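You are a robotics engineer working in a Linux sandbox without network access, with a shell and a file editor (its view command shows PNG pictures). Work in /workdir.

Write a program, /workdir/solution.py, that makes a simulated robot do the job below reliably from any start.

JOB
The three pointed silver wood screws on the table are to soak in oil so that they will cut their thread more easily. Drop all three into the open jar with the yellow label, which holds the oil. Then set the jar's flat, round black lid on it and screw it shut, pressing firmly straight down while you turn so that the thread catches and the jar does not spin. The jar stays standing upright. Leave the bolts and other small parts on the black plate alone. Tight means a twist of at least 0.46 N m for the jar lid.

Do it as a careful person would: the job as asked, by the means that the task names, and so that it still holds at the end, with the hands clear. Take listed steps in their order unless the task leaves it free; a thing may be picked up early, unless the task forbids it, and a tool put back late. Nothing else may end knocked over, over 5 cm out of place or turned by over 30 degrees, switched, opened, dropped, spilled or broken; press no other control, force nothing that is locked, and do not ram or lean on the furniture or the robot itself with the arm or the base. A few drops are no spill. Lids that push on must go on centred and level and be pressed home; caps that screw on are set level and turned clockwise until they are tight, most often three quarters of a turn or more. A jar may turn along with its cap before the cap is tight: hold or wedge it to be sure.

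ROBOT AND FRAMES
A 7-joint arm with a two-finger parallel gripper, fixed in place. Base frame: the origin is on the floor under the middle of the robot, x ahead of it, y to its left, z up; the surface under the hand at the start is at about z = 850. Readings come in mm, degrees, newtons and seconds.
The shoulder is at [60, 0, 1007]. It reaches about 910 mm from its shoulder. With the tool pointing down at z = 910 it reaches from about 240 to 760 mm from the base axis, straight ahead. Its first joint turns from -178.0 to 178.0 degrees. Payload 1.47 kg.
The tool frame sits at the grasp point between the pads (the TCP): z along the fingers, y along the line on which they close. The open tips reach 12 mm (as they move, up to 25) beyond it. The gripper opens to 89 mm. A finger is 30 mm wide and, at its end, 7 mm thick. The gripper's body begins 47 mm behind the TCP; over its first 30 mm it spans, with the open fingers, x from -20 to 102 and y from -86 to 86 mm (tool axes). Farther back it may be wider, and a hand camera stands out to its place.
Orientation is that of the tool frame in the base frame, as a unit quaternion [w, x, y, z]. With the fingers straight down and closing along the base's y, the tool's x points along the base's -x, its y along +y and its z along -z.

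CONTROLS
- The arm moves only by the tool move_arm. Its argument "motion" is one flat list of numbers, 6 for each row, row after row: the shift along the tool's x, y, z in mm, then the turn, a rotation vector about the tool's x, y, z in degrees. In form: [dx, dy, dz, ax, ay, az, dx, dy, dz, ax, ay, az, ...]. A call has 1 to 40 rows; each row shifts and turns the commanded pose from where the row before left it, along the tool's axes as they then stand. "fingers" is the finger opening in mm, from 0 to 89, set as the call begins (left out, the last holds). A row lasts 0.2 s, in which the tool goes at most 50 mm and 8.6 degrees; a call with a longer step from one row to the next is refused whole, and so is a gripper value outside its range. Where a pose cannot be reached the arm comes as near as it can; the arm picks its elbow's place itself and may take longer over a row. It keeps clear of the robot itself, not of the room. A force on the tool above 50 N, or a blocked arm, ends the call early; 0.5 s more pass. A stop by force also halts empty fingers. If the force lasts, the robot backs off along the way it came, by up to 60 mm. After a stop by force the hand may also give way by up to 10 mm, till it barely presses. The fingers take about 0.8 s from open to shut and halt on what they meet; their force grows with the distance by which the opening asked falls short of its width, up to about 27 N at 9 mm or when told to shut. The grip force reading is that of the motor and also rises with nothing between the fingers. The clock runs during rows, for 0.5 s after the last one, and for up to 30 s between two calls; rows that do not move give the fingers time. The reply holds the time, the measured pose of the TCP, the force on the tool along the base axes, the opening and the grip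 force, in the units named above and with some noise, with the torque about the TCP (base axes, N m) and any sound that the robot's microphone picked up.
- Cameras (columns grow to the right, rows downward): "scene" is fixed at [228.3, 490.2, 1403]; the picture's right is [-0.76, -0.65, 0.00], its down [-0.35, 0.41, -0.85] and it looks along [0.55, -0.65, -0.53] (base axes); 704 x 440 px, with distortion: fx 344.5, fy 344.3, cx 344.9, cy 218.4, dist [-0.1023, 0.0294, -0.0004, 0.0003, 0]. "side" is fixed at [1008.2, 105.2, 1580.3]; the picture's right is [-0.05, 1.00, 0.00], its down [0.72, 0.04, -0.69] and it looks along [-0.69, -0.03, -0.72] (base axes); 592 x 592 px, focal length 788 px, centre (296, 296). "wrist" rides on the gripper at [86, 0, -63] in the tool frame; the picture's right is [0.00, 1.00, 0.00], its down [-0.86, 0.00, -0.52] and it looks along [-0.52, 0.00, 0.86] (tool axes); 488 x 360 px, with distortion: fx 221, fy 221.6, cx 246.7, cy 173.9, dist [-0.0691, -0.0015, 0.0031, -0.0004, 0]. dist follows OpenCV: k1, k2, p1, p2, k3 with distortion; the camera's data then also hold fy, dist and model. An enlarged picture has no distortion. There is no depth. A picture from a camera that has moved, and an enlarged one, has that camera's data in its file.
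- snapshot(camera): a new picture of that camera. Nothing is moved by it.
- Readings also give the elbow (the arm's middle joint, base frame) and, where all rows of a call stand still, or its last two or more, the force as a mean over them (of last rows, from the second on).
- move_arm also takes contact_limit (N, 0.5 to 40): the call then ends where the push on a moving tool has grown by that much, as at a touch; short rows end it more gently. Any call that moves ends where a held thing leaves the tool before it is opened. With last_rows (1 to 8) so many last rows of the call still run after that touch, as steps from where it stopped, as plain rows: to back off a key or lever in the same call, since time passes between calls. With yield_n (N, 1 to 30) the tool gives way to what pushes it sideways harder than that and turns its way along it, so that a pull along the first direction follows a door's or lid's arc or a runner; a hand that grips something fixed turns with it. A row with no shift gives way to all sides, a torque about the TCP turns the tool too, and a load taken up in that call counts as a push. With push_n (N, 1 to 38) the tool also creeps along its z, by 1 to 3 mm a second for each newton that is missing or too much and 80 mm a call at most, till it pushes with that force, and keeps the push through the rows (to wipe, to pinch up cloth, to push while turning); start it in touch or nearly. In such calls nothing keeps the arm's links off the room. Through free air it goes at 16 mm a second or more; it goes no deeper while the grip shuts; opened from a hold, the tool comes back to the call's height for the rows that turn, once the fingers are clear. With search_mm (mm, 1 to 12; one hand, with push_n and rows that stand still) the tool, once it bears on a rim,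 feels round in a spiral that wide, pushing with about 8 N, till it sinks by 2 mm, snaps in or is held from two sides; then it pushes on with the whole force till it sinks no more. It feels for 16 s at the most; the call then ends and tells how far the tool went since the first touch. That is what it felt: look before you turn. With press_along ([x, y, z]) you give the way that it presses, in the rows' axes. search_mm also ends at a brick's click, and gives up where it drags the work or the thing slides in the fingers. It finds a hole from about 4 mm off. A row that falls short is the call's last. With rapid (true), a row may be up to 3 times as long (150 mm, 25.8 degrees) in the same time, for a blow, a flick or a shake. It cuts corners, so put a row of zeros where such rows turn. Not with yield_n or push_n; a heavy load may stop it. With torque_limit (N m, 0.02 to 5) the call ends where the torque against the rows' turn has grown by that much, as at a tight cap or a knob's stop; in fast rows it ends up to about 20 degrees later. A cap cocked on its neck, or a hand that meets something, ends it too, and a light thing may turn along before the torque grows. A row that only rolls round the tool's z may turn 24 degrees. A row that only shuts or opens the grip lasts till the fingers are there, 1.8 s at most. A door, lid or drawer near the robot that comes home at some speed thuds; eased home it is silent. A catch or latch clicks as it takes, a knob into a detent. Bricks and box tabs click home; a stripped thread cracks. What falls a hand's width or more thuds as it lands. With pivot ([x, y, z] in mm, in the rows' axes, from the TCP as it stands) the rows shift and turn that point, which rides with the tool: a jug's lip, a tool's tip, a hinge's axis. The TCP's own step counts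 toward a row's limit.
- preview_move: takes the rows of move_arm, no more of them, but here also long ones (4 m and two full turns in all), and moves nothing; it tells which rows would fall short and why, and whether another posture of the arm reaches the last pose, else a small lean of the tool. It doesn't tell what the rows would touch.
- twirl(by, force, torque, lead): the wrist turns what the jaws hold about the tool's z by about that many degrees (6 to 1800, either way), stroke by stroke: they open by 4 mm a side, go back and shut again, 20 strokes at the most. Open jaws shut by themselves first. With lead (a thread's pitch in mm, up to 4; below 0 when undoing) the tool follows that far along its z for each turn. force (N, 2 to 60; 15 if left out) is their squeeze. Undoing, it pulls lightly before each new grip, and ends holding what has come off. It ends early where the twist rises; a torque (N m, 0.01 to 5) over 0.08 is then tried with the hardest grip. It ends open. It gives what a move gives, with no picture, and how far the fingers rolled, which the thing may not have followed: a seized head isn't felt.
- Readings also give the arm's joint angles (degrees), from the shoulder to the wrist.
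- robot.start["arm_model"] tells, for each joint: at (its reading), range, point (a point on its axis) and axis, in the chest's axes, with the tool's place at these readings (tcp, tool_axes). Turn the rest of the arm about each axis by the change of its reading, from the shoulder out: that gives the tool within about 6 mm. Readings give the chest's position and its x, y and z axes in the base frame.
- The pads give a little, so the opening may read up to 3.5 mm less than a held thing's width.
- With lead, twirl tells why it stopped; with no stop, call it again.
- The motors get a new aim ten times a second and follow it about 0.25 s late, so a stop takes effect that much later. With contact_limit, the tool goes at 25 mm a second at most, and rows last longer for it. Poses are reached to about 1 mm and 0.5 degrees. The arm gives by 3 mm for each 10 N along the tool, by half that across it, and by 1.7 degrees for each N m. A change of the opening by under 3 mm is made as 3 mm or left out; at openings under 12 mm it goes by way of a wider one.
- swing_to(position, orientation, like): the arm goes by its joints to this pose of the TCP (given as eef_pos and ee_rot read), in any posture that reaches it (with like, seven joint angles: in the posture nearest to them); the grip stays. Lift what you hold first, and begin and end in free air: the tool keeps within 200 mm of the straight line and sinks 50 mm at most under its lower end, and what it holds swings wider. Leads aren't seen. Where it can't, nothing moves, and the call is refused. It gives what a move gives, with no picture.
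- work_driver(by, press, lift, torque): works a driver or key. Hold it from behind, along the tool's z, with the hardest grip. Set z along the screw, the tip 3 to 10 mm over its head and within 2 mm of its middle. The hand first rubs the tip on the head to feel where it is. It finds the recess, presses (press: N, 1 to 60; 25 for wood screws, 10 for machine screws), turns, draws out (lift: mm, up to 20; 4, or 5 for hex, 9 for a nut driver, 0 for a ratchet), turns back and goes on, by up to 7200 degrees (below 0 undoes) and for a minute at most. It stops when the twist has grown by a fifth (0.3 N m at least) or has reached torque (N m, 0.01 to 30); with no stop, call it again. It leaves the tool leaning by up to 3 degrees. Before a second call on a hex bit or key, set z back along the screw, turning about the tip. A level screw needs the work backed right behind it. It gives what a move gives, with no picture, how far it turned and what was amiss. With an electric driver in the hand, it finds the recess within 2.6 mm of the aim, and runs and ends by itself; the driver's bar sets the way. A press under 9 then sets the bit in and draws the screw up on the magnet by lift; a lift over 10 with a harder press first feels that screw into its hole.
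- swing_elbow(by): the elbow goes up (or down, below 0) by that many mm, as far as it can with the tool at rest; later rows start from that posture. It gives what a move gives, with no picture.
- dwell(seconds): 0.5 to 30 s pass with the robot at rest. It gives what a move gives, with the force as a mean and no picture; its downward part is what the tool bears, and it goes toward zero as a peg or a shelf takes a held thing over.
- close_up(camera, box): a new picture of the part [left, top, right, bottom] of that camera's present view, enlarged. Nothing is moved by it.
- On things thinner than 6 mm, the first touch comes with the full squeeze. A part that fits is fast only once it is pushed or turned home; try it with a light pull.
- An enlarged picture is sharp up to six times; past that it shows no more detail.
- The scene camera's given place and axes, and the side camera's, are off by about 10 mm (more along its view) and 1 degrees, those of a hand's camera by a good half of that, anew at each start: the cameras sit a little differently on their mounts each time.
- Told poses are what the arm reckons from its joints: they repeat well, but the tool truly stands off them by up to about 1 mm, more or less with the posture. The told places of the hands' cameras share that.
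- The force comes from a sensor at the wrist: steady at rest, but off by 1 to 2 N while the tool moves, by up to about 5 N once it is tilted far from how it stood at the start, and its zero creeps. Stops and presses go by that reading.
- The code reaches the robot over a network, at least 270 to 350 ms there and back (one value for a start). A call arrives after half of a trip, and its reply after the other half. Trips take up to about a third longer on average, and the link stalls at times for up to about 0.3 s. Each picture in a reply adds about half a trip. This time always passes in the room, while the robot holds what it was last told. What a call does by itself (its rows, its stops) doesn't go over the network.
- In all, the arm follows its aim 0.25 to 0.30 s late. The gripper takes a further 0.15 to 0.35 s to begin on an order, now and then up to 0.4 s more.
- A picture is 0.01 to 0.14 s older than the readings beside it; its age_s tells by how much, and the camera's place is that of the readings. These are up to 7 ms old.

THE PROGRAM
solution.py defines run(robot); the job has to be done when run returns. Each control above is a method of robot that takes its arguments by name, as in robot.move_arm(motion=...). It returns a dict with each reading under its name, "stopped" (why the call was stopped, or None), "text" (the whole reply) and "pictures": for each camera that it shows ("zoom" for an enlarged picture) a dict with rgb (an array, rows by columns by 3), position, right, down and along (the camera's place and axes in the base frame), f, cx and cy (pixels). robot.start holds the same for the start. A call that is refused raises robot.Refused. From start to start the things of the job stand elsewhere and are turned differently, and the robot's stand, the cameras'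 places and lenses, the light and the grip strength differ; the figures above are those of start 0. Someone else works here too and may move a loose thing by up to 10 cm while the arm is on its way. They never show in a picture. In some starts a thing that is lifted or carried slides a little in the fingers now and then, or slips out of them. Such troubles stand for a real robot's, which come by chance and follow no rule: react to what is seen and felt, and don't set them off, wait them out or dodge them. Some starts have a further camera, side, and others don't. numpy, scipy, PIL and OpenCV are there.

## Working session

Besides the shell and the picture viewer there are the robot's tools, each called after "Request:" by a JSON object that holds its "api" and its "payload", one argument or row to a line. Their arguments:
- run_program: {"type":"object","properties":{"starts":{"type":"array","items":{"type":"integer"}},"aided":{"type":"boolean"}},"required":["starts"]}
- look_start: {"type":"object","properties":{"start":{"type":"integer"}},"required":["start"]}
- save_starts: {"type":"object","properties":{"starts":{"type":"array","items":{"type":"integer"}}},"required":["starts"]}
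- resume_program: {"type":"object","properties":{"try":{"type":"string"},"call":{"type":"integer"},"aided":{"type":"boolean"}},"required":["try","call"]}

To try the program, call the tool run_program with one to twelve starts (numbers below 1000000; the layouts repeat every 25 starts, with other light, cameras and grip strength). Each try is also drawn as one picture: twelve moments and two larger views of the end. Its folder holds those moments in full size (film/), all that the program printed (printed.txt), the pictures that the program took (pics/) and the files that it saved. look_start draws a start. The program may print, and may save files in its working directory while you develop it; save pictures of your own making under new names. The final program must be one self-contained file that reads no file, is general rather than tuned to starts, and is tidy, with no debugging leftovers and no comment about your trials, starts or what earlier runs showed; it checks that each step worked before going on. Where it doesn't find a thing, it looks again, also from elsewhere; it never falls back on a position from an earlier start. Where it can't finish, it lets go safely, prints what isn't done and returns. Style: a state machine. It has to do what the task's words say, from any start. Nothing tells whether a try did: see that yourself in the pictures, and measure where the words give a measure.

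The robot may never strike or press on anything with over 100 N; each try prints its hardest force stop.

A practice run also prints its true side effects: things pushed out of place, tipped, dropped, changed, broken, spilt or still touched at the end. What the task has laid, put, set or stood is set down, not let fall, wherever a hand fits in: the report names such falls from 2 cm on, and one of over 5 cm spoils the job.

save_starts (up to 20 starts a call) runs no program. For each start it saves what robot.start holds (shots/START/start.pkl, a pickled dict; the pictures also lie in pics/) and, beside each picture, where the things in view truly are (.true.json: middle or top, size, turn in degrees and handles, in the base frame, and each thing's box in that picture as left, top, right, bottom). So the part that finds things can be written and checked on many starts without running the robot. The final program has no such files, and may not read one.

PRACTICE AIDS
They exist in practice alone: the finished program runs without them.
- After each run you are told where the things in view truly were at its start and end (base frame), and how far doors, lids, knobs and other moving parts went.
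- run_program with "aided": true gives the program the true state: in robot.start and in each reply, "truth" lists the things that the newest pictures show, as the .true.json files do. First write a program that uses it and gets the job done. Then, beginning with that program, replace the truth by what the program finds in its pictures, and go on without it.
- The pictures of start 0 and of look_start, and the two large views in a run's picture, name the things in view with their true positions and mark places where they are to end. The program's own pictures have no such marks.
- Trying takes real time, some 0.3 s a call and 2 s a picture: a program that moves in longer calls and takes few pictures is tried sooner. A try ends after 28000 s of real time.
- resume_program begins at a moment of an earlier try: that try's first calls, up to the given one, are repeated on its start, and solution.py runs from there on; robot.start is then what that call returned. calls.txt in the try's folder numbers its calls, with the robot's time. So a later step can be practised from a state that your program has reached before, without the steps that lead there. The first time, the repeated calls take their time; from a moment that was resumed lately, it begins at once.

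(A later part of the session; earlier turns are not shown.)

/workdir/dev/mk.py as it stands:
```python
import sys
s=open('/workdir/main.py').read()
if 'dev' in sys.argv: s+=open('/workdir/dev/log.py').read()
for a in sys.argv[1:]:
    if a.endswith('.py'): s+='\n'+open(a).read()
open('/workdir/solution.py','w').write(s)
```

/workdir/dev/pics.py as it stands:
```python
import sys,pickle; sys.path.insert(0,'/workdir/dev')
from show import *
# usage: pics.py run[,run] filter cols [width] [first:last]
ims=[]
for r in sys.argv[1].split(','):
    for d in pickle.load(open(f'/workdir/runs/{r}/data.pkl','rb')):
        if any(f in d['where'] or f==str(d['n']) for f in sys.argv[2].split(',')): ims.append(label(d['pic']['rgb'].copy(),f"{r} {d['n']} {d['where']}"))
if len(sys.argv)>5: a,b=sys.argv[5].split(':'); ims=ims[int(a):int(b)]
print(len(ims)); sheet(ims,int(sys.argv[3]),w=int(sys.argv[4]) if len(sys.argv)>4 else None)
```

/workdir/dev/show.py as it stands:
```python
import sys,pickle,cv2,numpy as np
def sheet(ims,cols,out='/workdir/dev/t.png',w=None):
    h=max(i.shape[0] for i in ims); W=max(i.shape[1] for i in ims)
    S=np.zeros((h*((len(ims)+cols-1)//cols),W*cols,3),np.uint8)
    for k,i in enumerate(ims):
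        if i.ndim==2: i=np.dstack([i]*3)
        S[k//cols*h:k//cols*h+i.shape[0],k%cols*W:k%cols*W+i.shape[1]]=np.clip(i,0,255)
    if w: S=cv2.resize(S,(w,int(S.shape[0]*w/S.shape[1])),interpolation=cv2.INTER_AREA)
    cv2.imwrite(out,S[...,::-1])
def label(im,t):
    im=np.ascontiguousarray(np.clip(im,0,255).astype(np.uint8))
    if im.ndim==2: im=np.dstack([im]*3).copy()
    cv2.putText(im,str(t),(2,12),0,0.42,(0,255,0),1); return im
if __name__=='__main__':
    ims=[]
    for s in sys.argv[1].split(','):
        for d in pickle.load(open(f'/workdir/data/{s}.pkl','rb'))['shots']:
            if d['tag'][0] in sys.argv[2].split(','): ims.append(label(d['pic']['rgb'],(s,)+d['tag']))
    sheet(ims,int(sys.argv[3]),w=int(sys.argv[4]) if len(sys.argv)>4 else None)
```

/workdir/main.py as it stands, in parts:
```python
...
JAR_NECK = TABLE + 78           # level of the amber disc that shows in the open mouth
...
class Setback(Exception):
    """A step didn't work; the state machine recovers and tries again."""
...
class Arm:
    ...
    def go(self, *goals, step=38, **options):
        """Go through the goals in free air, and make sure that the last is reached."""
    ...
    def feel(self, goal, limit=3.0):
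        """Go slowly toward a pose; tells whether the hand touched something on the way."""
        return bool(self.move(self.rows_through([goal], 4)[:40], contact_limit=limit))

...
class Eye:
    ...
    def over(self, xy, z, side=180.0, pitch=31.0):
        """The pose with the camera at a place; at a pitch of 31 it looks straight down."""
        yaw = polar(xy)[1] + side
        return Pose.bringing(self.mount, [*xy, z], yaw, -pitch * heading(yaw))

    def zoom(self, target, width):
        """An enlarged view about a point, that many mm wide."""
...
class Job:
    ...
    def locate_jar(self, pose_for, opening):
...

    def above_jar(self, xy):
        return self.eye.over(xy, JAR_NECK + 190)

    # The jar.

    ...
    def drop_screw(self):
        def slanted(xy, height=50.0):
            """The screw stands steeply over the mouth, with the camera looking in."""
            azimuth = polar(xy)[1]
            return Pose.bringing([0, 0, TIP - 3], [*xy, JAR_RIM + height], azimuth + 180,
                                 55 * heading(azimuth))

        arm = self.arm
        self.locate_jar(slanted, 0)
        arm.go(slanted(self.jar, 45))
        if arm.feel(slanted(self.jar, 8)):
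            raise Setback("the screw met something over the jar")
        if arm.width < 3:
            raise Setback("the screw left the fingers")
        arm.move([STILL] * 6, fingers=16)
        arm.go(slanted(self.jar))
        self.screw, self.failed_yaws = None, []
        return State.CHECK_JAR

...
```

```bash
cd /workdir; sed -n 325,475p main.py
```

```text
    pitch = count * cell / np.maximum(np.arange(count // 2 + 1), 1)
    coarse = (pitch > 2.2) & (pitch < 3.1)

    def power(part):
        return (np.abs(np.fft.rfft(part, count)) ** 2).mean(axis=0)

    whole = power(ripple)
    peak = np.argmax(whole * coarse)
    depth = 2 * np.sqrt(whole[peak]) / ripple.shape[1]
    if depth < 0.035 or whole[peak] < 6 * whole[(pitch > 1.5) & (pitch < 5) & ~coarse].mean():
        return 0
    back, front = (power(half)[peak] for half in np.array_split(ripple, 2, axis=1))
    return 1 if front > back else -1


# ---------------------------------------------------------------- the robot

class Arm:
    """Moves of the hand, and the readings after the last of them."""

    def __init__(self, robot):
        self.robot = robot
        self.reply = robot.start

    @property
    def pose(self):
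        place = self.reply["eef_pos"]
        axes = Rotation.from_quat(np.roll(self.reply["ee_rot"], -1)).as_matrix()
        lean = np.degrees(np.arccos(np.clip(-axes[2, 2], -1, 1))) * heading(bearing(axes[:, 2]))
        yaw = bearing(-turned([-lean[1], lean[0], 0]) @ axes[:, 0])
        by_joint = polar(place)[1] + 180 - self.reply["joint angles"][6]
        return Pose(place, yaw + 360 * round((by_joint - yaw) / 360), lean)

    @property
    def width(self):
        return self.reply["gripper_width"]

    @property
    def force(self):
        return np.array(self.reply["wrist_force"], float)

    @property
    def twist(self):
        """The torque against a clockwise turn of the upright hand."""
        return self.reply["ft_torque"][2]

    def move(self, rows, **options):
        """Run rows; returns why they were stopped, or None."""
        self.reply = self.robot.move_arm(motion=[float(v) for v in np.ravel(rows)], **options)
        return self.reply["stopped"]

    def grip(self, opening):
        self.move([STILL] * 2, fingers=opening)

    def rows_through(self, goals, step):
        """Rows from here through the goals, in arcs about the shoulder."""
        def numbers(pose):
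            return np.array([*polar(pose.place), pose.place[2], pose.yaw, *pose.lean])

        rows, last = [], self.pose
        for start, goal in zip([last, *goals], goals):
            a, b = numbers(start), numbers(goal)
            way = np.linalg.norm((b - a)[:3] * [1, np.radians(max(a[0], b[0])), 1])
            count = int(max(way / step, distance(a[3:], b[3:]) / 7)) + 1
            for radius, azimuth, z, yaw, *lean in np.linspace(a, b, count + 1)[1:]:
                pose = Pose([*from_polar(radius, azimuth), z], yaw, lean)
                if goal.overreach() <= 0 < pose.overreach() - 6:
                    pose = pose.within_reach()
                rows.append([*(last.axes.T @ (pose.place - last.place)),
                             *turn_of(last.axes.T @ pose.axes)])
                last = pose
        return rows

    def go(self, *goals, step=38, **options):
        """Go through the goals in free air, and make sure that the last is reached."""
        goals = [goal.within_reach() for goal in goals]
        for _ in range(2):
            rows = self.rows_through(goals, step)
            for first in range(0, len(rows), 40):
                stopped = self.move(rows[first:first + 40], **options)
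                if stopped:
                    raise Setback(stopped)
            here, goals = self.pose, goals[-1:]
            off = distance(here.place, goals[0].place)
            askew = np.linalg.norm(turn_of(here.axes.T @ goals[0].axes))
            if off < 2.5 and askew < 1.5:
                return
            if off > 25 or askew > 15:
                break
        raise Setback("the arm fell short of a pose")

    def travel(self, goal, **options):
        """Go to a pose over the top of everything on the table."""
        self.go(self.pose.at_least(CLEAR_Z), goal.at_least(CLEAR_Z), goal, **options)

    def feel(self, goal, limit=3.0):
        """Go slowly toward a pose; tells whether the hand touched something on the way."""
        return bool(self.move(self.rows_through([goal], 4)[:40], contact_limit=limit))

    def back_off(self, by):
        """Take off any load, and draw the hand back along its own axis."""
        for _ in range(6):
            load = np.linalg.norm(self.force)
            if load < 8:
                break
            self.move([[0, 0, -0.3 * load, 0, 0, 0], STILL])
        self.go(self.pose.backed(by), step=20)

    def bear_down(self, turns, force, **options):
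        """Turn clockwise by so much a row while pressing with a force.

        The arm sags under its load, so each call first gives way to the side force and
        stands the tool upright again.
        """
        axes = self.pose.axes
        shift = axes.T @ [*(0.12 * self.force[:2]), 0]
        tilt = axes.T @ (0.8 * np.degrees(np.cross(axes[:, 2], [0, 0, -1])))
        if force <= 38:
            options["push_n"] = force
        else:       # more than push_n gives: edge the aim downward, a little each call
            shift[2] += np.clip(0.22 * (force - np.linalg.norm(self.force)), -1.0, 1.5)
        rows = np.array([[0, 0, 0, 0, 0, turn] for turn in turns], float)
        rows[0] += [*shift, *tilt]
        return self.move(rows, **options)


class Eye:
    """The wrist camera."""

    def __init__(self, robot, arm):
        self.robot, self.arm = robot, arm
        self.lens = robot.start["pictures"]["wrist"]
        self.error = np.zeros(6)
        told, tool = View(self.lens, self.error), arm.pose
        self.mount = tool.axes.T @ (told.place - tool.place)
        self.mount_axes = tool.axes.T @ told.axes

    def over(self, xy, z, side=180.0, pitch=31.0):
        """The pose with the camera at a place; at a pitch of 31 it looks straight down."""
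        yaw = polar(xy)[1] + side
        return Pose.bringing(self.mount, [*xy, z], yaw, -pitch * heading(yaw))

    def zoom(self, target, width):
        """An enlarged view about a point, that many mm wide."""
        tool, lens = self.arm.pose, self.lens
        ray = self.mount_axes.T @ (tool.axes.T @ (target - tool.place) - self.mount)
        ray = turned(self.error[3:]).T @ (ray - self.error[:3])
        slope = ray[:2] / ray[2]
        bend = 1 + lens.get("dist", [0.0])[0] * min(slope @ slope, 2.0)
        size = np.array(lens["rgb"].shape[1::-1], float)
        half = size / 2 * np.clip(lens["f"] * width / ray[2] / size[0], 1 / 6, 1)
```

```bash
cd /workdir; cut -c1-260 runs/026_start0/log.txt | head -80
```

```text
1 find_jar/locate_jar/search/travel/go/move {'motion': 29, 'fingers': 89.0} t=7 [519.1, 0.1, 1172.8] yaw-180 lean [29.5, 0.3] F [0.2, -0.5, 0.2] T [0.07, 0.05, 0.03] w 88.8 J7 -17 
2 find_jar/locate_jar/search/zoom [121, 143, 373, 328] screw [618, -42, 854] y-128 t2 ; jar [604, 194, 895] y85 t0 ; screw [448, 118, 854] y28 t2 ; screw [612, 78, 854] y-138 t3 ; lid [368, 127, 857] y-45 t0
3 find_jar/locate_jar/search/zoom [121, 0, 374, 186] screw [618, -42, 854] y-128 t2 ; jar [604, 194, 895] y85 t0 ; screw [448, 118, 854] y28 t2 ; screw [612, 78, 854] y-138 t3 ; lid [368, 127, 857] y-45 t0
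4 find_jar/locate_jar/sight_jar/travel/go/move {'motion': 9} t=11 [569.0, 173.2, 1018.9] yaw-161 lean [27.9, 9.6] F [0.3, -0.8, 0.1] T [0.11, 0.07, 0.06] w 88.8 J7 -14 
5 find_jar/locate_jar/sight_jar/zoom [95, 60, 399, 285] screw [618, -42, 854] y-128 t2 ; jar [604, 194, 895] y85 t0 ; screw [448, 118, 854] y28 t2 ; screw [612, 78, 854] y-138 t3 ; lid [368, 127, 857] y-45 t0
6 calibrate/travel/go/move {'motion': 3} t=13 [570.6, 182.1, 1019.9] yaw-161 lean [27.9, 9.8] F [-0.1, -0.5, 0.3] T [0.06, 0.02, 0.02] w 88.8 J7 -13 
7 calibrate/zoom [158, 110, 332, 238] screw [618, -42, 854] y-128 t2 ; jar [604, 194, 895] y85 t0 ; screw [448, 118, 854] y28 t2 ; screw [612, 78, 854] y-138 t3 ; lid [368, 127, 857] y-45 t0
8 calibrate/travel/go/move {'motion': 13} t=18 [579.4, 226.7, 1018.5] yaw135 lean [21.1, -21.0] F [0.2, 0.1, 0.3] T [0.01, 0.05, -0.02] w 88.8 J7 67 
9 calibrate/zoom [160, 108, 335, 237] screw [618, -42, 854] y-128 t2 ; jar [604, 194, 895] y85 t0 ; screw [448, 118, 854] y28 t2 ; screw [612, 78, 854] y-138 t3 ; lid [368, 127, 857] y-45 t0
10 calibrate/travel/go/move {'motion': 6} t=21 [554.8, 254.1, 1027.2] yaw129 lean [3.7, -4.4] F [0.5, 0.1, 0.1] T [-0.01, 0.07, -0.01] w 88.8 J7 63 
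11 calibrate/zoom [136, 0, 352, 159] screw [618, -42, 854] y-128 t2 ; jar [604, 194, 895] y85 t0 ; screw [448, 118, 854] y28 t2 ; screw [612, 78, 854] y-138 t3 ; lid [368, 127, 857] y-45 t0
12 calibrate/travel/go/move {'motion': 13} t=25 [531.2, 168.3, 1056.0] yaw-160 lean [5.6, 1.8] F [0.1, -0.3, 0.1] T [0.05, 0.02, 0.0] w 88.8 J7 2 
13 calibrate/zoom [154, 0, 336, 134] screw [618, -42, 854] y-128 t2 ; jar [604, 194, 895] y85 t0 ; screw [448, 118, 854] y28 t2 ; screw [612, 78, 854] y-138 t3 ; lid [368, 127, 857] y-45 t0
14 calibrate/travel/go/move {'motion': 13} t=29 [604.1, 114.7, 1027.2] yaw-90 lean [-0.1, 5.9] F [0.2, -0.1, 0.5] T [0.0, 0.04, 0.0] w 88.8 J7 -94 
15 calibrate/zoom [139, 0, 351, 156] screw [618, -42, 854] y-128 t2 ; jar [604, 194, 895] y85 t0 ; screw [448, 118, 854] y28 t2 ; screw [612, 78, 854] y-138 t3 ; lid [368, 127, 857] y-45 t0
16 calibrate/travel/go/move {'motion': 6} t=32 [601.2, 153.4, 1020.2] yaw-95 lean [2.8, 29.3] F [0.3, -0.8, 0.0] T [0.1, 0.05, 0.01] w 88.8 J7 -100 
17 calibrate/zoom [158, 105, 330, 231] screw [618, -42, 854] y-128 t2 ; jar [604, 194, 895] y85 t0 ; screw [448, 118, 854] y28 t2 ; screw [612, 78, 854] y-138 t3 ; lid [368, 127, 857] y-45 t0
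18 calibrate/travel/go/move {'motion': 13} t=36 [565.7, 179.4, 1179.6] yaw-161 lean [28.2, 10.0] F [0.6, -0.6, 0.1] T [0.08, 0.1, 0.05] w 88.8 J7 9 
19 calibrate/zoom [198, 136, 292, 205] screw [618, -42, 854] y-128 t2 ; jar [604, 194, 895] y85 t0 ; screw [448, 118, 854] y28 t2 ; screw [612, 78, 854] y-138 t3 ; lid [368, 127, 857] y-45 t0
20 find_screw/search/travel/go/move {'motion': 8, 'fingers': 89.0} t=40 [518.8, -0.4, 1171.8] yaw180 lean [29.4, 0.1] F [0.0, -0.6, 0.0] T [0.08, 0.02, 0.05] w 88.8 J7 20 
21 find_screw/search/zoom [122, 139, 372, 323] screw [618, -42, 854] y-128 t2 ; jar [604, 194, 895] y85 t0 ; screw [448, 118, 854] y28 t2 ; screw [612, 78, 854] y-138 t3 ; lid [368, 127, 857] y-45 t0
22 find_screw/zoom [233, 111, 314, 171] screw [618, -42, 854] y-128 t2 ; jar [604, 194, 895] y85 t0 ; screw [448, 118, 854] y28 t2 ; screw [612, 78, 854] y-138 t3 ; lid [368, 127, 857] y-45 t0
23 pick_screw/travel/go/move {'motion': 11, 'fingers': 17.0} t=47 [619.5, -41.3, 975.5] yaw-128 lean [-0.3, -0.2] F [0.3, -0.4, 0.2] T [0.05, 0.04, 0.0] w 16.8 J7 -71 
24 pick_screw/zoom [165, 83, 326, 203] screw [618, -42, 854] y-128 t2 ; jar [604, 194, 895] y85 t0 ; screw [448, 118, 854] y28 t2 ; screw [612, 78, 854] y-138 t3 ; lid [368, 127, 857] y-45 t0
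25 pick_screw/go/move {'motion': 1} t=49 [618.6, -43.5, 966.6] yaw-127 lean [0.1, 0.2] F [-0.1, -0.3, 0.4] T [0.04, -0.02, 0.0] w 16.8 J7 -73 
26 pick_screw/feel/move {'motion': 19, 'contact_limit': 3.0} t=55 [618.4, -42.6, 893.3] yaw-127 lean [0.1, 0.1] F [-0.1, -0.3, 0.2] T [0.04, -0.01, 0.0] w 16.8 J7 -77 
27 pick_screw/go/move {'motion': 1} t=56 [619.3, -43.3, 890.3] yaw-127 lean [0.2, 0.2] F [0.2, 0.0, 0.3] T [0.0, 0.03, 0.0] w 16.8 J7 -77 
28 pick_screw/feel/move {'motion': 6, 'contact_limit': 3.0} t=58 [619.9, -44.3, 875.7] yaw-126 lean [-0.3, -0.2] F [-0.3, -0.1, 0.6] T [0.03, -0.01, 0.01] w 16.4 J7 -77 stopped in row 6: the force on the tool changed by as much as was asked; the commanded pose
29 pick_screw/move {'motion': 8, 'fingers': 0} t=61 [619.4, -43.5, 875.9] yaw-126 lean [-0.3, -0.2] F [-0.1, -0.5, 0.0] T [0.07, -0.01, 0.01] w 5.2 J7 -77 
30 pick_screw/back_off/go/move {'motion': 6} t=63 [619.4, -43.1, 976.9] yaw-126 lean [-0.3, -0.2] F [0.4, -0.5, -0.1] T [0.07, 0.08, 0.0] w 5.2 J7 -73 
31 drop_screw/locate_jar/sight_jar/travel/go/move {'motion': 12} t=67 [589.0, 187.6, 1002.2] yaw-161 lean [44.4, 15.5] F [0.2, -0.7, 0.0] T [0.07, 0.04, 0.09] w 5.2 J7 -82 
32 drop_screw/locate_jar/sight_jar/zoom [80, 117, 406, 357] screw [606, 194, 990] y-161 t57 ; jar [604, 194, 895] y85 t0 ; screw [448, 118, 854] y28 t2 ; screw [612, 78, 854] y-138 t3 ; lid [368, 127, 857] y-45 t0
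33 drop_screw/locate_jar/search/travel/go/move {'motion': 7, 'fingers': 0} t=70 [566.0, 180.1, 1171.7] yaw-160 lean [27.8, 9.6] F [0.3, -0.6, 0.0] T [0.09, 0.05, 0.05] w 5.2 J7 -29 
34 drop_screw/locate_jar/search/zoom [120, 77, 371, 262] screw [577, 184, 1153] y-160 t33 ; jar [604, 194, 895] y85 t0 ; screw [448, 118, 854] y28 t2 ; screw [612, 78, 854] y-138 t3 ; lid [368, 127, 857] y-45 t0
35 drop_screw/locate_jar/sight_jar/travel/go/move {'motion': 7} t=73 [586.7, 187.9, 1002.2] yaw-160 lean [44.1, 16.0] F [0.3, -0.6, 0.4] T [0.04, 0.1, 0.07] w 5.2 J7 -88 
36 drop_screw/locate_jar/sight_jar/zoom [82, 116, 407, 356] screw [604, 194, 991] y-160 t57 ; jar [604, 194, 895] y85 t0 ; screw [448, 118, 854] y28 t2 ; screw [612, 78, 854] y-138 t3 ; lid [368, 127, 857] y-45 t0
37 drop_screw/locate_jar/search/travel/go/move {'motion': 10, 'fingers': 0} t=77 [518.1, -0.7, 1172.2] yaw180 lean [29.5, -0.1] F [0.1, -0.6, 0.2] T [0.08, 0.05, 0.04] w 5.2 J7 -29 
38 drop_screw/locate_jar/search/zoom [122, 139, 372, 323] screw [530, 0, 1154] y180 t33 ; jar [604, 194, 895] y85 t0 ; screw [448, 118, 854] y28 t2 ; screw [612, 78, 854] y-138 t3 ; lid [368, 127, 857] y-45 t0
39 drop_screw/locate_jar/search/zoom [120, 0, 372, 186] screw [530, 0, 1154] y180 t33 ; jar [604, 194, 895] y85 t0 ; screw [448, 118, 854] y28 t2 ; screw [612, 78, 854] y-138 t3 ; lid [368, 127, 857] y-45 t0
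40 drop_screw/locate_jar/sight_jar/travel/go/move {'motion': 10} t=82 [586.4, 183.7, 1002.4] yaw-160 lean [44.4, 15.4] F [0.1, -0.6, 0.4] T [0.05, 0.08, 0.06] w 5.2 J7 -93 
41 drop_screw/locate_jar/sight_jar/zoom [82, 116, 407, 356] screw [603, 190, 991] y-160 t57 ; jar [604, 194, 895] y85 t0 ; screw [448, 118, 854] y28 t2 ; screw [612, 78, 854] y-138 t3 ; lid [368, 127, 857] y-45 t0
42 drop_screw/locate_jar/search/travel/go/move {'motion': 8, 'fingers': 0} t=86 [457.9, 229.1, 1172.3] yaw-150 lean [25.3, 15.0] F [0.4, -0.8, 0.3] T [0.09, 0.08, 0.05] w 5.2 J7 -47 
43 drop_screw/locate_jar/search/zoom [122, 140, 372, 324] screw [468, 235, 1154] y-150 t33 ; jar [604, 194, 895] y85 t0 ; screw [448, 118, 854] y28 t2 ; screw [612, 78, 854] y-138 t3 ; lid [368, 127, 857] y-45 t0
44 drop_screw/locate_jar/search/zoom [122, 0, 374, 186] screw [468, 235, 1154] y-150 t33 ; jar [604, 194, 895] y85 t0 ; screw [448, 118, 854] y28 t2 ; screw [612, 78, 854] y-138 t3 ; lid [368, 127, 857] y-45 t0
45 drop_screw/locate_jar/sight_jar/travel/go/move {'motion': 8} t=90 [588.6, 187.6, 1002.1] yaw-161 lean [44.5, 15.5] F [0.1, -0.7, 0.3] T [0.06, 0.08, 0.07] w 5.2 J7 -58 
46 drop_screw/locate_jar/sight_jar/zoom [80, 116, 406, 357] screw [606, 194, 990] y-160 t57 ; jar [604, 194, 895] y85 t0 ; screw [448, 118, 854] y28 t2 ; screw [612, 78, 854] y-138 t3 ; lid [368, 127, 857] y-45 t0
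47 drop_screw/locate_jar/search/travel/go/move {'motion': 16, 'fingers': 0} t=95 [458.9, -230.0, 1173.6] yaw151 lean [25.3, -14.9] F [0.3, 0.3, 0.0] T [-0.03, 0.05, -0.03] w 5.2 J7 -44 
48 drop_screw/locate_jar/search/zoom [121, 140, 369, 324] screw [469, -235, 1155] y151 t33 ; jar [604, 194, 895] y85 t0 ; screw [448, 118, 854] y28 t2 ; screw [612, 78, 854] y-138 t3
49 drop_screw/locate_jar/search/zoom [121, 0, 372, 185] screw [469, -235, 1155] y151 t33 ; jar [604, 194, 895] y85 t0 ; screw [448, 118, 854] y28 t2 ; screw [612, 78, 854] y-138 t3
50 drop_screw/locate_jar/search/travel/go/move {'motion': 22, 'fingers': 0} t=102 [290.3, 398.2, 1174.3] yaw-120 lean [15.0, 26.0] F [0.0, -1.0, 0.0] T [0.13, 0.02, 0.02] w 5.2 J7 -50 
51 drop_screw/locate_jar/search/travel/go/move {'motion': 1, 'fingers': 0} t=103 [290.3, 398.4, 1170.9] yaw-120 lean [14.8, 25.2] F [-0.1, -0.7, 0.3] T [0.07, 0.01, 0.0] w 5.2 J7 -50 
52 drop_screw/locate_jar/search/zoom [120, 139, 371, 324] screw [296, 408, 1152] y-120 t33 ; jar [604, 194, 895] y85 t0 ; screw [448, 118, 854] y28 t2 ; screw [612, 78, 854] y-138 t3 ; lid [368, 127, 857] y-45 t0
53 drop_screw/locate_jar/search/zoom [119, 0, 373, 187] screw [296, 408, 1152] y-120 t33 ; jar [604, 194, 895] y85 t0 ; screw [448, 118, 854] y28 t2 ; screw [612, 78, 854] y-138 t3 ; lid [368, 127, 857] y-45 t0
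54 drop_screw/locate_jar/search/travel/go/move {'motion': 9, 'fingers': 0} t=108 [59.4, 458.5, 1173.1] yaw-90 lean [-0.2, 29.4] F [0.0, -0.8, 0.3] T [0.08, 0.0, -0.03] w 5.2 J7 -39 
55 drop_screw/locate_jar/search/zoom [123, 139, 372, 323] screw [60, 470, 1154] y-90 t33 ; jar [604, 194, 895] y85 t0 ; screw [448, 118, 854] y28 t2 ; screw [612, 78, 854] y-138 t3
56 drop_screw/locate_jar/search/zoom [122, 0, 374, 186] screw [60, 470, 1154] y-90 t33 ; jar [604, 194, 895] y85 t0 ; screw [448, 118, 854] y28 t2 ; screw [612, 78, 854] y-138 t3
57 drop_screw/locate_jar/search/travel/go/move {'motion': 34, 'fingers': 0} t=117 [289.5, -397.9, 1168.3] yaw120 lean [14.6, -25.5] F [-0.1, 0.3, -0.2] T [-0.04, -0.03, 0.0] w 5.2 J7 -46 
58 drop_screw/locate_jar/search/travel/go/move {'motion': 1, 'fingers': 0} t=118 [290.1, -397.5, 1171.6] yaw120 lean [14.6, -25.5] F [0.2, 0.3, 0.1] T [-0.03, 0.03, -0.02] w 5.2 J7 -45 
59 drop_screw/locate_jar/search/zoom [122, 139, 372, 324] screw [296, -407, 1153] y120 t33 ; jar [604, 194, 895] y85 t0 ; screw [448, 118, 854] y28 t2 ; screw [612, 78, 854] y-138 t3
60 drop_screw/locate_jar/search/zoom [121, 0, 373, 186] screw [296, -407, 1153] y120 t33 ; jar [604, 194, 895] y85 t0 ; screw [448, 118, 854] y28 t2 ; screw [612, 78, 854] y-138 t3
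61 drop_screw/locate_jar/search/travel/go/move {'motion': 7, 'fingers': 0} t=122 [205.3, -539.9, 1172.0] yaw105 lean [7.9, -28.6] F [0.6, 0.5, 0.4] T [-0.02, 0.07, -0.05] w 5.2 J7 -28 
62 drop_screw/locate_jar/search/zoom [122, 176, 371, 360] screw [209, -551, 1154] y105 t33 ; jar [604, 194, 895] y85 t0 ; screw [448, 118, 854] y28 t2 ; screw [612, 78, 854] y-138 t3
63 drop_screw/locate_jar/search/zoom [122, 46, 373, 231] screw [209, -551, 1154] y105 t33 ; jar [604, 194, 895] y85 t0 ; screw [448, 118, 854] y28 t2 ; screw [612, 78, 854] y-138 t3
64 drop_screw/locate_jar/search/travel/go/move {'motion': 10, 'fingers': 0} t=126 [455.2, -395.1, 1172.4] yaw135 lean [21.0, -20.9] F [0.3, 0.3, 0.0] T [-0.02, 0.03, -0.03] w 5.2 J7 -29 
65 drop_screw/locate_jar/search/zoom [122, 176, 371, 360] screw [464, -403, 1154] y135 t33 ; jar [604, 194, 895] y85 t0 ; screw [448, 118, 854] y28 t2 ; screw [612, 78, 854] y-138 t3
66 drop_screw/locate_jar/search/zoom [122, 46, 372, 231] screw [464, -403, 1154] y135 t33 ; jar [604, 194, 895] y85 t0 ; screw [448, 118, 854] y28 t2 ; screw [612, 78, 854] y-138 t3
67 drop_screw/locate_jar/search/travel/go/move {'motion': 10, 'fingers': 0} t=131 [600.6, -144.6, 1171.8] yaw165 lean [28.4, -7.5] F [0.6, 0.0, 0.1] T [0.01, 0.1, -0.02] w 5.2 J7 -32 
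68 drop_screw/locate_jar/search/zoom [123, 176, 372, 360] screw [612, -147, 1154] y165 t33 ; jar [604, 194, 895] y85 t0 ; screw [448, 118, 854] y28 t2 ; screw [612, 78, 854] y-138 t3
69 drop_screw/locate_jar/search/zoom [122, 45, 373, 231] screw [612, -148, 1153] y165 t33 ; jar [604, 194, 895] y85 t0 ; screw [448, 118, 854] y28 t2 ; screw [612, 78, 854] y-138 t3
70 drop_screw/locate_jar/search/travel/go/move {'motion': 10, 'fingers': 0} t=135 [600.1, 144.9, 1171.1] yaw-165 lean [28.4, 7.6] F [0.0, -0.6, 0.1] T [0.09, 0.02, 0.04] w 5.2 J7 -35 
71 drop_screw/locate_jar/search/zoom [122, 176, 371, 360] screw [611, 148, 1153] y-165 t33 ; jar [604, 194, 895] y85 t0 ; screw [448, 118, 854] y28 t2 ; screw [612, 78, 854] y-138 t3 ; lid [368, 127, 857] y-45 t0
72 drop_screw/locate_jar/search/zoom [121, 45, 373, 231] screw [611, 148, 1153] y-165 t33 ; jar [604, 194, 895] y85 t0 ; screw [448, 118, 854] y28 t2 ; screw [612, 78, 854] y-138 t3 ; lid [368, 127, 857] y-45 t0
73 drop_screw/locate_jar/sight_jar/travel/go/move {'motion': 7} t=139 [588.5, 185.3, 1002.3] yaw-160 lean [44.2, 15.3] F [0.2, -0.4, 0.5] T [0.03, 0.09, 0.04] w 5.2 J7 -71 
74 drop_screw/locate_jar/sight_jar/zoom [79, 115, 404, 354] screw [606, 192, 990] y-160 t57 ; jar [604, 194, 895] y85 t0 ; screw [448, 118, 854] y28 t2 ; screw [612, 78, 854] y-138 t3 ; lid [368, 127, 857] y-45 t0
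75 drop_screw/locate_jar/search/travel/go/move {'motion': 10, 'fingers': 0} t=144 [454.1, 394.9, 1171.6] yaw-135 lean [21.2, 21.2] F [0.7, -0.8, 0.7] T [0.07, 0.13, 0.05] w 5.2 J7 -25 
76 drop_screw/locate_jar/search/zoom [121, 175, 372, 360] screw [462, 404, 1154] y-135 t34 ; jar [604, 194, 895] y85 t0 ; screw [448, 118, 854] y28 t2 ; screw [612, 78, 854] y-138 t3 ; lid [368, 127, 857] y-45 t0
77 drop_screw/locate_jar/search/zoom [122, 47, 373, 232] screw [462, 403, 1154] y-135 t34 ; jar [604, 194, 895] y85 t0 ; screw [448, 118, 854] y28 t2 ; screw [612, 78, 854] y-138 t3 ; lid [368, 127, 857] y-45 t0
78 drop_screw/locate_jar/search/travel/go/move {'motion': 10, 'fingers': 0} t=148 [203.7, 540.4, 1172.0] yaw-105 lean [7.4, 28.5] F [-0.1, -0.6, 0.3] T [0.05, 0.0, -0.02] w 5.2 J7 -22 
79 drop_screw/locate_jar/search/zoom [122, 176, 371, 360] screw [207, 552, 1154] y-105 t33 ; jar [604, 194, 895] y85 t0 ; screw [448, 118, 854] y28 t2 ; screw [612, 78, 854] y-138 t3
80 drop_screw/locate_jar/search/zoom [122, 45, 373, 231] screw [207, 552, 1154] y-105 t33 ; jar [604, 194, 895] y85 t0 ; screw [448, 118, 854] y28 t2 ; screw [612, 78, 854] y-138 t3
```

```bash
cd /workdir; python3 dev/pics.py 026_start0 32,34,24,7 2
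```

```text
4
```

View /workdir/dev/t.png

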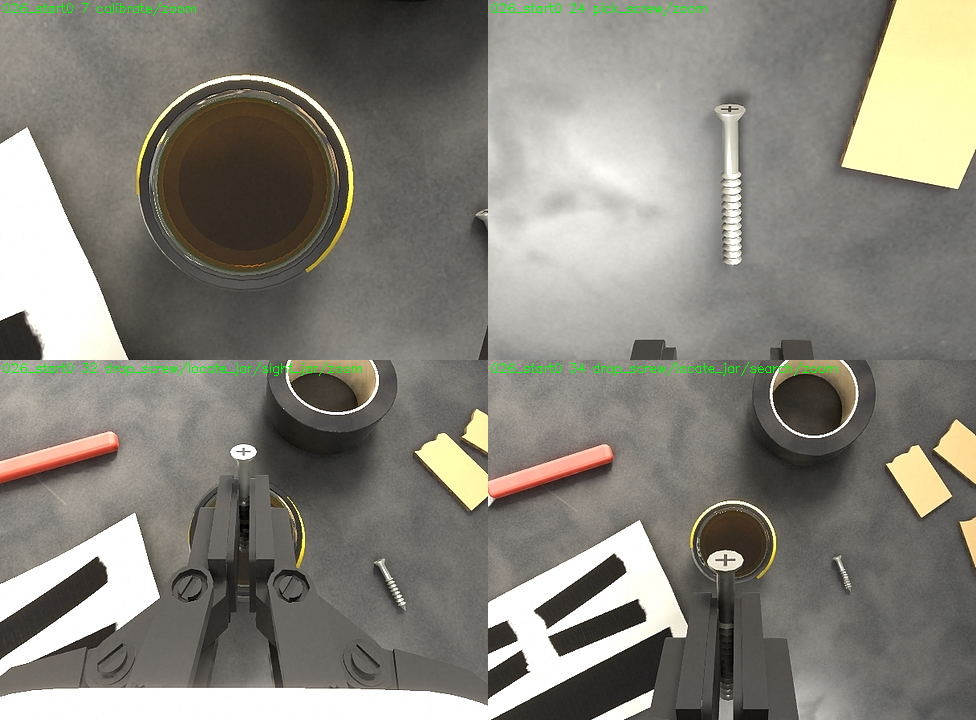

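```bash
cd /workdir; python3 - <<'E'
s=open('main.py').read()
s=s.replace("""    def above_jar(self, xy):
        return self.eye.over(xy, JAR_NECK + 190)
""","""    def above_jar(self, xy):
        \"\"\"The camera straight over the jar, and the fingers out of its way.\"\"\"
        return self.eye.over(xy, JAR_NECK + 170, pitch=14)
""")
s=s.replace("""        self.locate_jar(slanted, 0)
        arm.go(slanted(self.jar, 45))
        if arm.feel(slanted(self.jar, 8)):
            raise Setback("the screw met something over the jar")
""","""        self.locate_jar(self.above_jar, 0)
        arm.go(slanted(self.jar, 42))
        if arm.feel(slanted(self.jar, 8)):
            raise Setback("the screw met something over the jar")
        self.eye.zoom([*self.jar, JAR_NECK], 130)
""")
open('main.py','w').write(s)
E
python3 dev/mk.py dev
```

```text
(no output)
```

Request:
{"api": "run_program", "payload": {
  "starts": [0],
  "aided": true
}}

```text
start 0: the program ran to its end; ended at 196 s after 101 calls; force stops 0; side effects: ink yellow/cap is still touched; picture: runs/027_start0/film.png
truly, at the start (base frame, mm): wood screw middle [618.0, -42.0, 854.0], turned -128.0 degrees; ink jar middle [604.0, 194.0, 895.0], turned 85.0 degrees; wood screw middle [448.0, 118.0, 854.0], turned 28.0 degrees; wood screw middle [612.0, 78.0, 854.0], turned -138.0 degrees; jar lid middle [368.0, 127.0, 857.0], turned -45.0 degrees
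truly, at the end (base frame, mm): wood screw middle [607.0, 194.0, 857.0], turned -162.0 degrees; ink jar middle [604.0, 194.0, 895.0], turned 85.0 degrees; wood screw middle [602.0, 205.0, 857.0], turned 21.0 degrees; wood screw middle [619.0, 208.0, 877.0], turned -103.0 degrees; jar lid middle [541.0, 172.0, 1008.0], turned -48.0 degrees; short tape strip middle [478.0, 295.0, 855.0], its own corners [[432.0, 327.0, 851.0], [505.0, 247.0, 866.0], [523.0, 263.0, 863.0], [450.0, 343.0, 852.0]], 100% lying open; short tape strip middle [508.0, 324.0, 852.0], its own corners [[456.0, 347.0, 852.0], [545.0, 283.0, 860.0], [559.0, 302.0, 857.0], [470.0, 366.0, 852.0]], 100% lying open; long tape strip middle [391.0, 300.0, 857.0], its own corners [[273.0, 377.0, 860.0], [476.0, 192.0, 883.0], [509.0, 225.0, 874.0], [306.0, 411.0, 864.0]], 100% lying open; release paper middle [424.0, 333.0, 859.0], its own corners [[254.0, 375.0, 863.0], [478.0, 172.0, 893.0], [595.0, 291.0, 862.0], [372.0, 494.0, 887.0]], 100% lying open; cloth tape roll middle [757.0, 170.0, 874.0], turned -45.0 degrees; cardboard spacer middle [727.0, 37.0, 852.0], turned -37.0 degrees; ink spatula middle [590.0, 421.0, 857.0], turned 127.0 degrees; cardboard spacer middle [687.0, -51.0, 852.0], turned -51.0 degrees; short tape strip middle [380.0, 387.0, 854.0], its own corners [[329.0, 411.0, 861.0], [416.0, 344.0, 852.0], [430.0, 363.0, 851.0], [345.0, 429.0, 865.0]], 100% lying open; short tape strip middle [410.0, 416.0, 856.0], its own corners [[364.0, 447.0, 868.0], [438.0, 368.0, 851.0], [456.0, 385.0, 851.0], [382.0, 462.0, 871.0]], 100% lying open; cardboard spacer middle [769.0, -2.0, 852.0], turned -20.0 degrees
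FIND_JAR
CALIBRATE
misfit 0.24521392370159562 [ 3.31  2.91 -2.69 -0.46 -0.49 -0.05]
FIND_SCREW
PICK_SCREW
DROP_SCREW
CHECK_JAR
FIND_SCREW
PICK_SCREW
DROP_SCREW
CHECK_JAR
FIND_SCREW
PICK_SCREW
DROP_SCREW
CHECK_JAR
FIND_LID
PICK_LID
SEAT_LID
SEAT_LID: the arm fell short of a pose
```

```bash
cd /workdir; grep -v zoom runs/027_start0/log.txt | cut -c1-330 | tail -22; python3 dev/pics.py 027_start0 drop_screw,check_jar,_lid 5 1900
```

```text
71 pick_screw/go/move {'motion': 2} t=142 [611.3, 76.2, 889.6] yaw-137 lean [-0.5, -0.2] F [0.0, 0.1, 0.1] T [-0.01, -0.01, -0.01] w 17.2 J7 -3 
72 pick_screw/feel/move {'motion': 5, 'contact_limit': 3.0} t=144 [611.0, 76.8, 874.2] yaw-137 lean [-0.0, 0.1] F [0.2, -0.1, 0.6] T [0.03, 0.05, -0.01] w 17.2 J7 -3 stopped in row 5: the force on the tool changed by as much as was asked; the commanded pose now lies on the row's line, as far along as the tool got
73 pick_screw/move {'motion': 8, 'fingers': 0} t=147 [611.0, 76.7, 874.2] yaw-137 lean [-0.0, 0.1] F [0.2, -0.4, 0.3] T [0.07, 0.03, -0.01] w 5.2 J7 -3 
74 pick_screw/back_off/go/move {'motion': 6} t=149 [611.3, 75.9, 974.8] yaw-137 lean [-0.0, 0.1] F [0.1, -0.1, 0.1] T [0.01, -0.01, -0.01] w 5.2 J7 -7 
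75 drop_screw/locate_jar/sight_jar/travel/go/move {'motion': 6} t=151 [539.8, 171.8, 1015.5] yaw-160 lean [13.3, 4.6] F [0.3, -0.3, 0.2] T [0.04, 0.05, 0.01] w 5.2 J7 28 
77 drop_screw/go/move {'motion': 6} t=154 [587.6, 189.0, 994.4] yaw-161 lean [44.2, 15.7] F [-0.5, -0.6, 0.9] T [0.05, 0.08, 0.05] w 5.2 J7 104 
78 drop_screw/feel/move {'motion': 9, 'contact_limit': 3.0} t=157 [587.0, 189.1, 961.0] yaw-160 lean [44.1, 16.1] F [0.3, -0.6, 0.6] T [0.04, 0.11, 0.06] w 5.2 J7 105 
80 drop_screw/move {'motion': 6, 'fingers': 16} t=160 [587.3, 188.6, 961.2] yaw-160 lean [44.1, 16.1] F [0.3, -0.7, 0.2] T [0.07, 0.07, 0.07] w 15.9 J7 105 
81 drop_screw/go/move {'motion': 2} t=161 [587.6, 188.2, 1002.8] yaw-160 lean [44.1, 16.1] F [0.3, -1.0, 0.5] T [0.08, 0.1, 0.1] w 15.9 J7 101 
82 check_jar/grip/move {'motion': 2, 'fingers': 89.0} t=164 [587.1, 188.3, 1002.7] yaw-160 lean [44.3, 15.7] F [0.4, -0.5, 0.2] T [0.05, 0.07, 0.06] w 88.4 J7 104 
83 check_jar/locate_jar/sight_jar/travel/go/move {'motion': 8} t=166 [540.7, 171.6, 1016.3] yaw-160 lean [13.0, 4.8] F [0.2, -0.4, 0.0] T [0.07, 0.03, 0.01] w 88.4 J7 144 
86 find_lid/search/travel/go/move {'motion': 9, 'fingers': 89.0} t=170 [520.1, 0.4, 1172.1] yaw-180 lean [29.3, 0.0] F [0.4, -0.4, -0.1] T [0.07, 0.05, 0.03] w 88.4 J7 146 
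89 pick_lid/sight_lid/travel/go/move {'motion': 11, 'fingers': 89.0} t=175 [367.4, 126.5, 968.9] yaw-158 lean [0.2, 0.0] F [0.1, -0.2, 0.3] T [0.04, 0.0, 0.0] w 88.4 J7 135 
91 pick_lid/go/move {'motion': 1} t=177 [368.3, 127.7, 957.4] yaw-157 lean [-0.2, -0.3] F [-0.1, -0.3, -0.2] T [0.05, -0.02, 0.0] w 88.4 J7 135 
92 pick_lid/feel/move {'motion': 17, 'contact_limit': 3.0} t=181 [368.3, 128.2, 891.8] yaw-158 lean [0.2, 0.0] F [0.1, -0.1, 0.0] T [0.02, 0.0, 0.0] w 88.4 J7 132 
93 pick_lid/go/move {'motion': 1} t=182 [368.1, 126.6, 888.1] yaw-158 lean [0.2, 0.0] F [0.2, -0.3, -0.1] T [0.04, 0.02, -0.01] w 88.4 J7 131 
94 pick_lid/feel/move {'motion': 4, 'contact_limit': 3.0} t=184 [368.7, 128.0, 872.7] yaw-157 lean [-0.2, -0.3] F [0.4, 0.0, 0.3] T [0.0, 0.05, 0.0] w 88.4 J7 130 
95 pick_lid/move {'motion': 7, 'fingers': 0} t=187 [368.6, 128.1, 873.0] yaw-157 lean [-0.2, -0.2] F [0.2, 0.0, 0.4] T [0.0, 0.02, 0.0] w 68.4 J7 130 
96 pick_lid/back_off/go/move {'motion': 4} t=189 [369.0, 127.8, 933.1] yaw-157 lean [-0.2, -0.3] F [0.2, -0.3, 0.1] T [0.05, 0.02, 0.0] w 68.4 J7 134 
97 seat_lid/locate_jar/sight_jar/travel/go/move {'motion': 9} t=191 [537.7, 170.1, 1025.1] yaw-161 lean [0.1, 0.2] F [0.4, 0.0, 0.1] T [-0.01, 0.04, 0.0] w 68.4 J7 168 out of reach, approached as far as the arm can: row 8 (row 8: joint 6 at its end (1 is at the shoulder); short by 6.0 mm and 0.0 degrees)
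98 seat_lid/locate_jar/sight_jar/travel/go/move {'motion': 1} t=193 [541.9, 172.0, 1023.6] yaw-160 lean [0.1, 0.1] F [0.4, -0.2, 0.0] T [0.04, 0.05, 0.0] w 68.4 J7 175 
101 seat_lid/go/move {'motion': 3} t=195 [541.7, 172.1, 1023.5] yaw-160 lean [0.1, 0.1] F [0.4, -0.3, 0.0] T [0.05, 0.06, 0.0] w 68.4 J7 175 out of reach, approached as far as the arm can: row 1 (row 1: joint 6, 7 at its end (1 is at the shoulder); short by 39.0 mm and 0.0 degrees)
17
```

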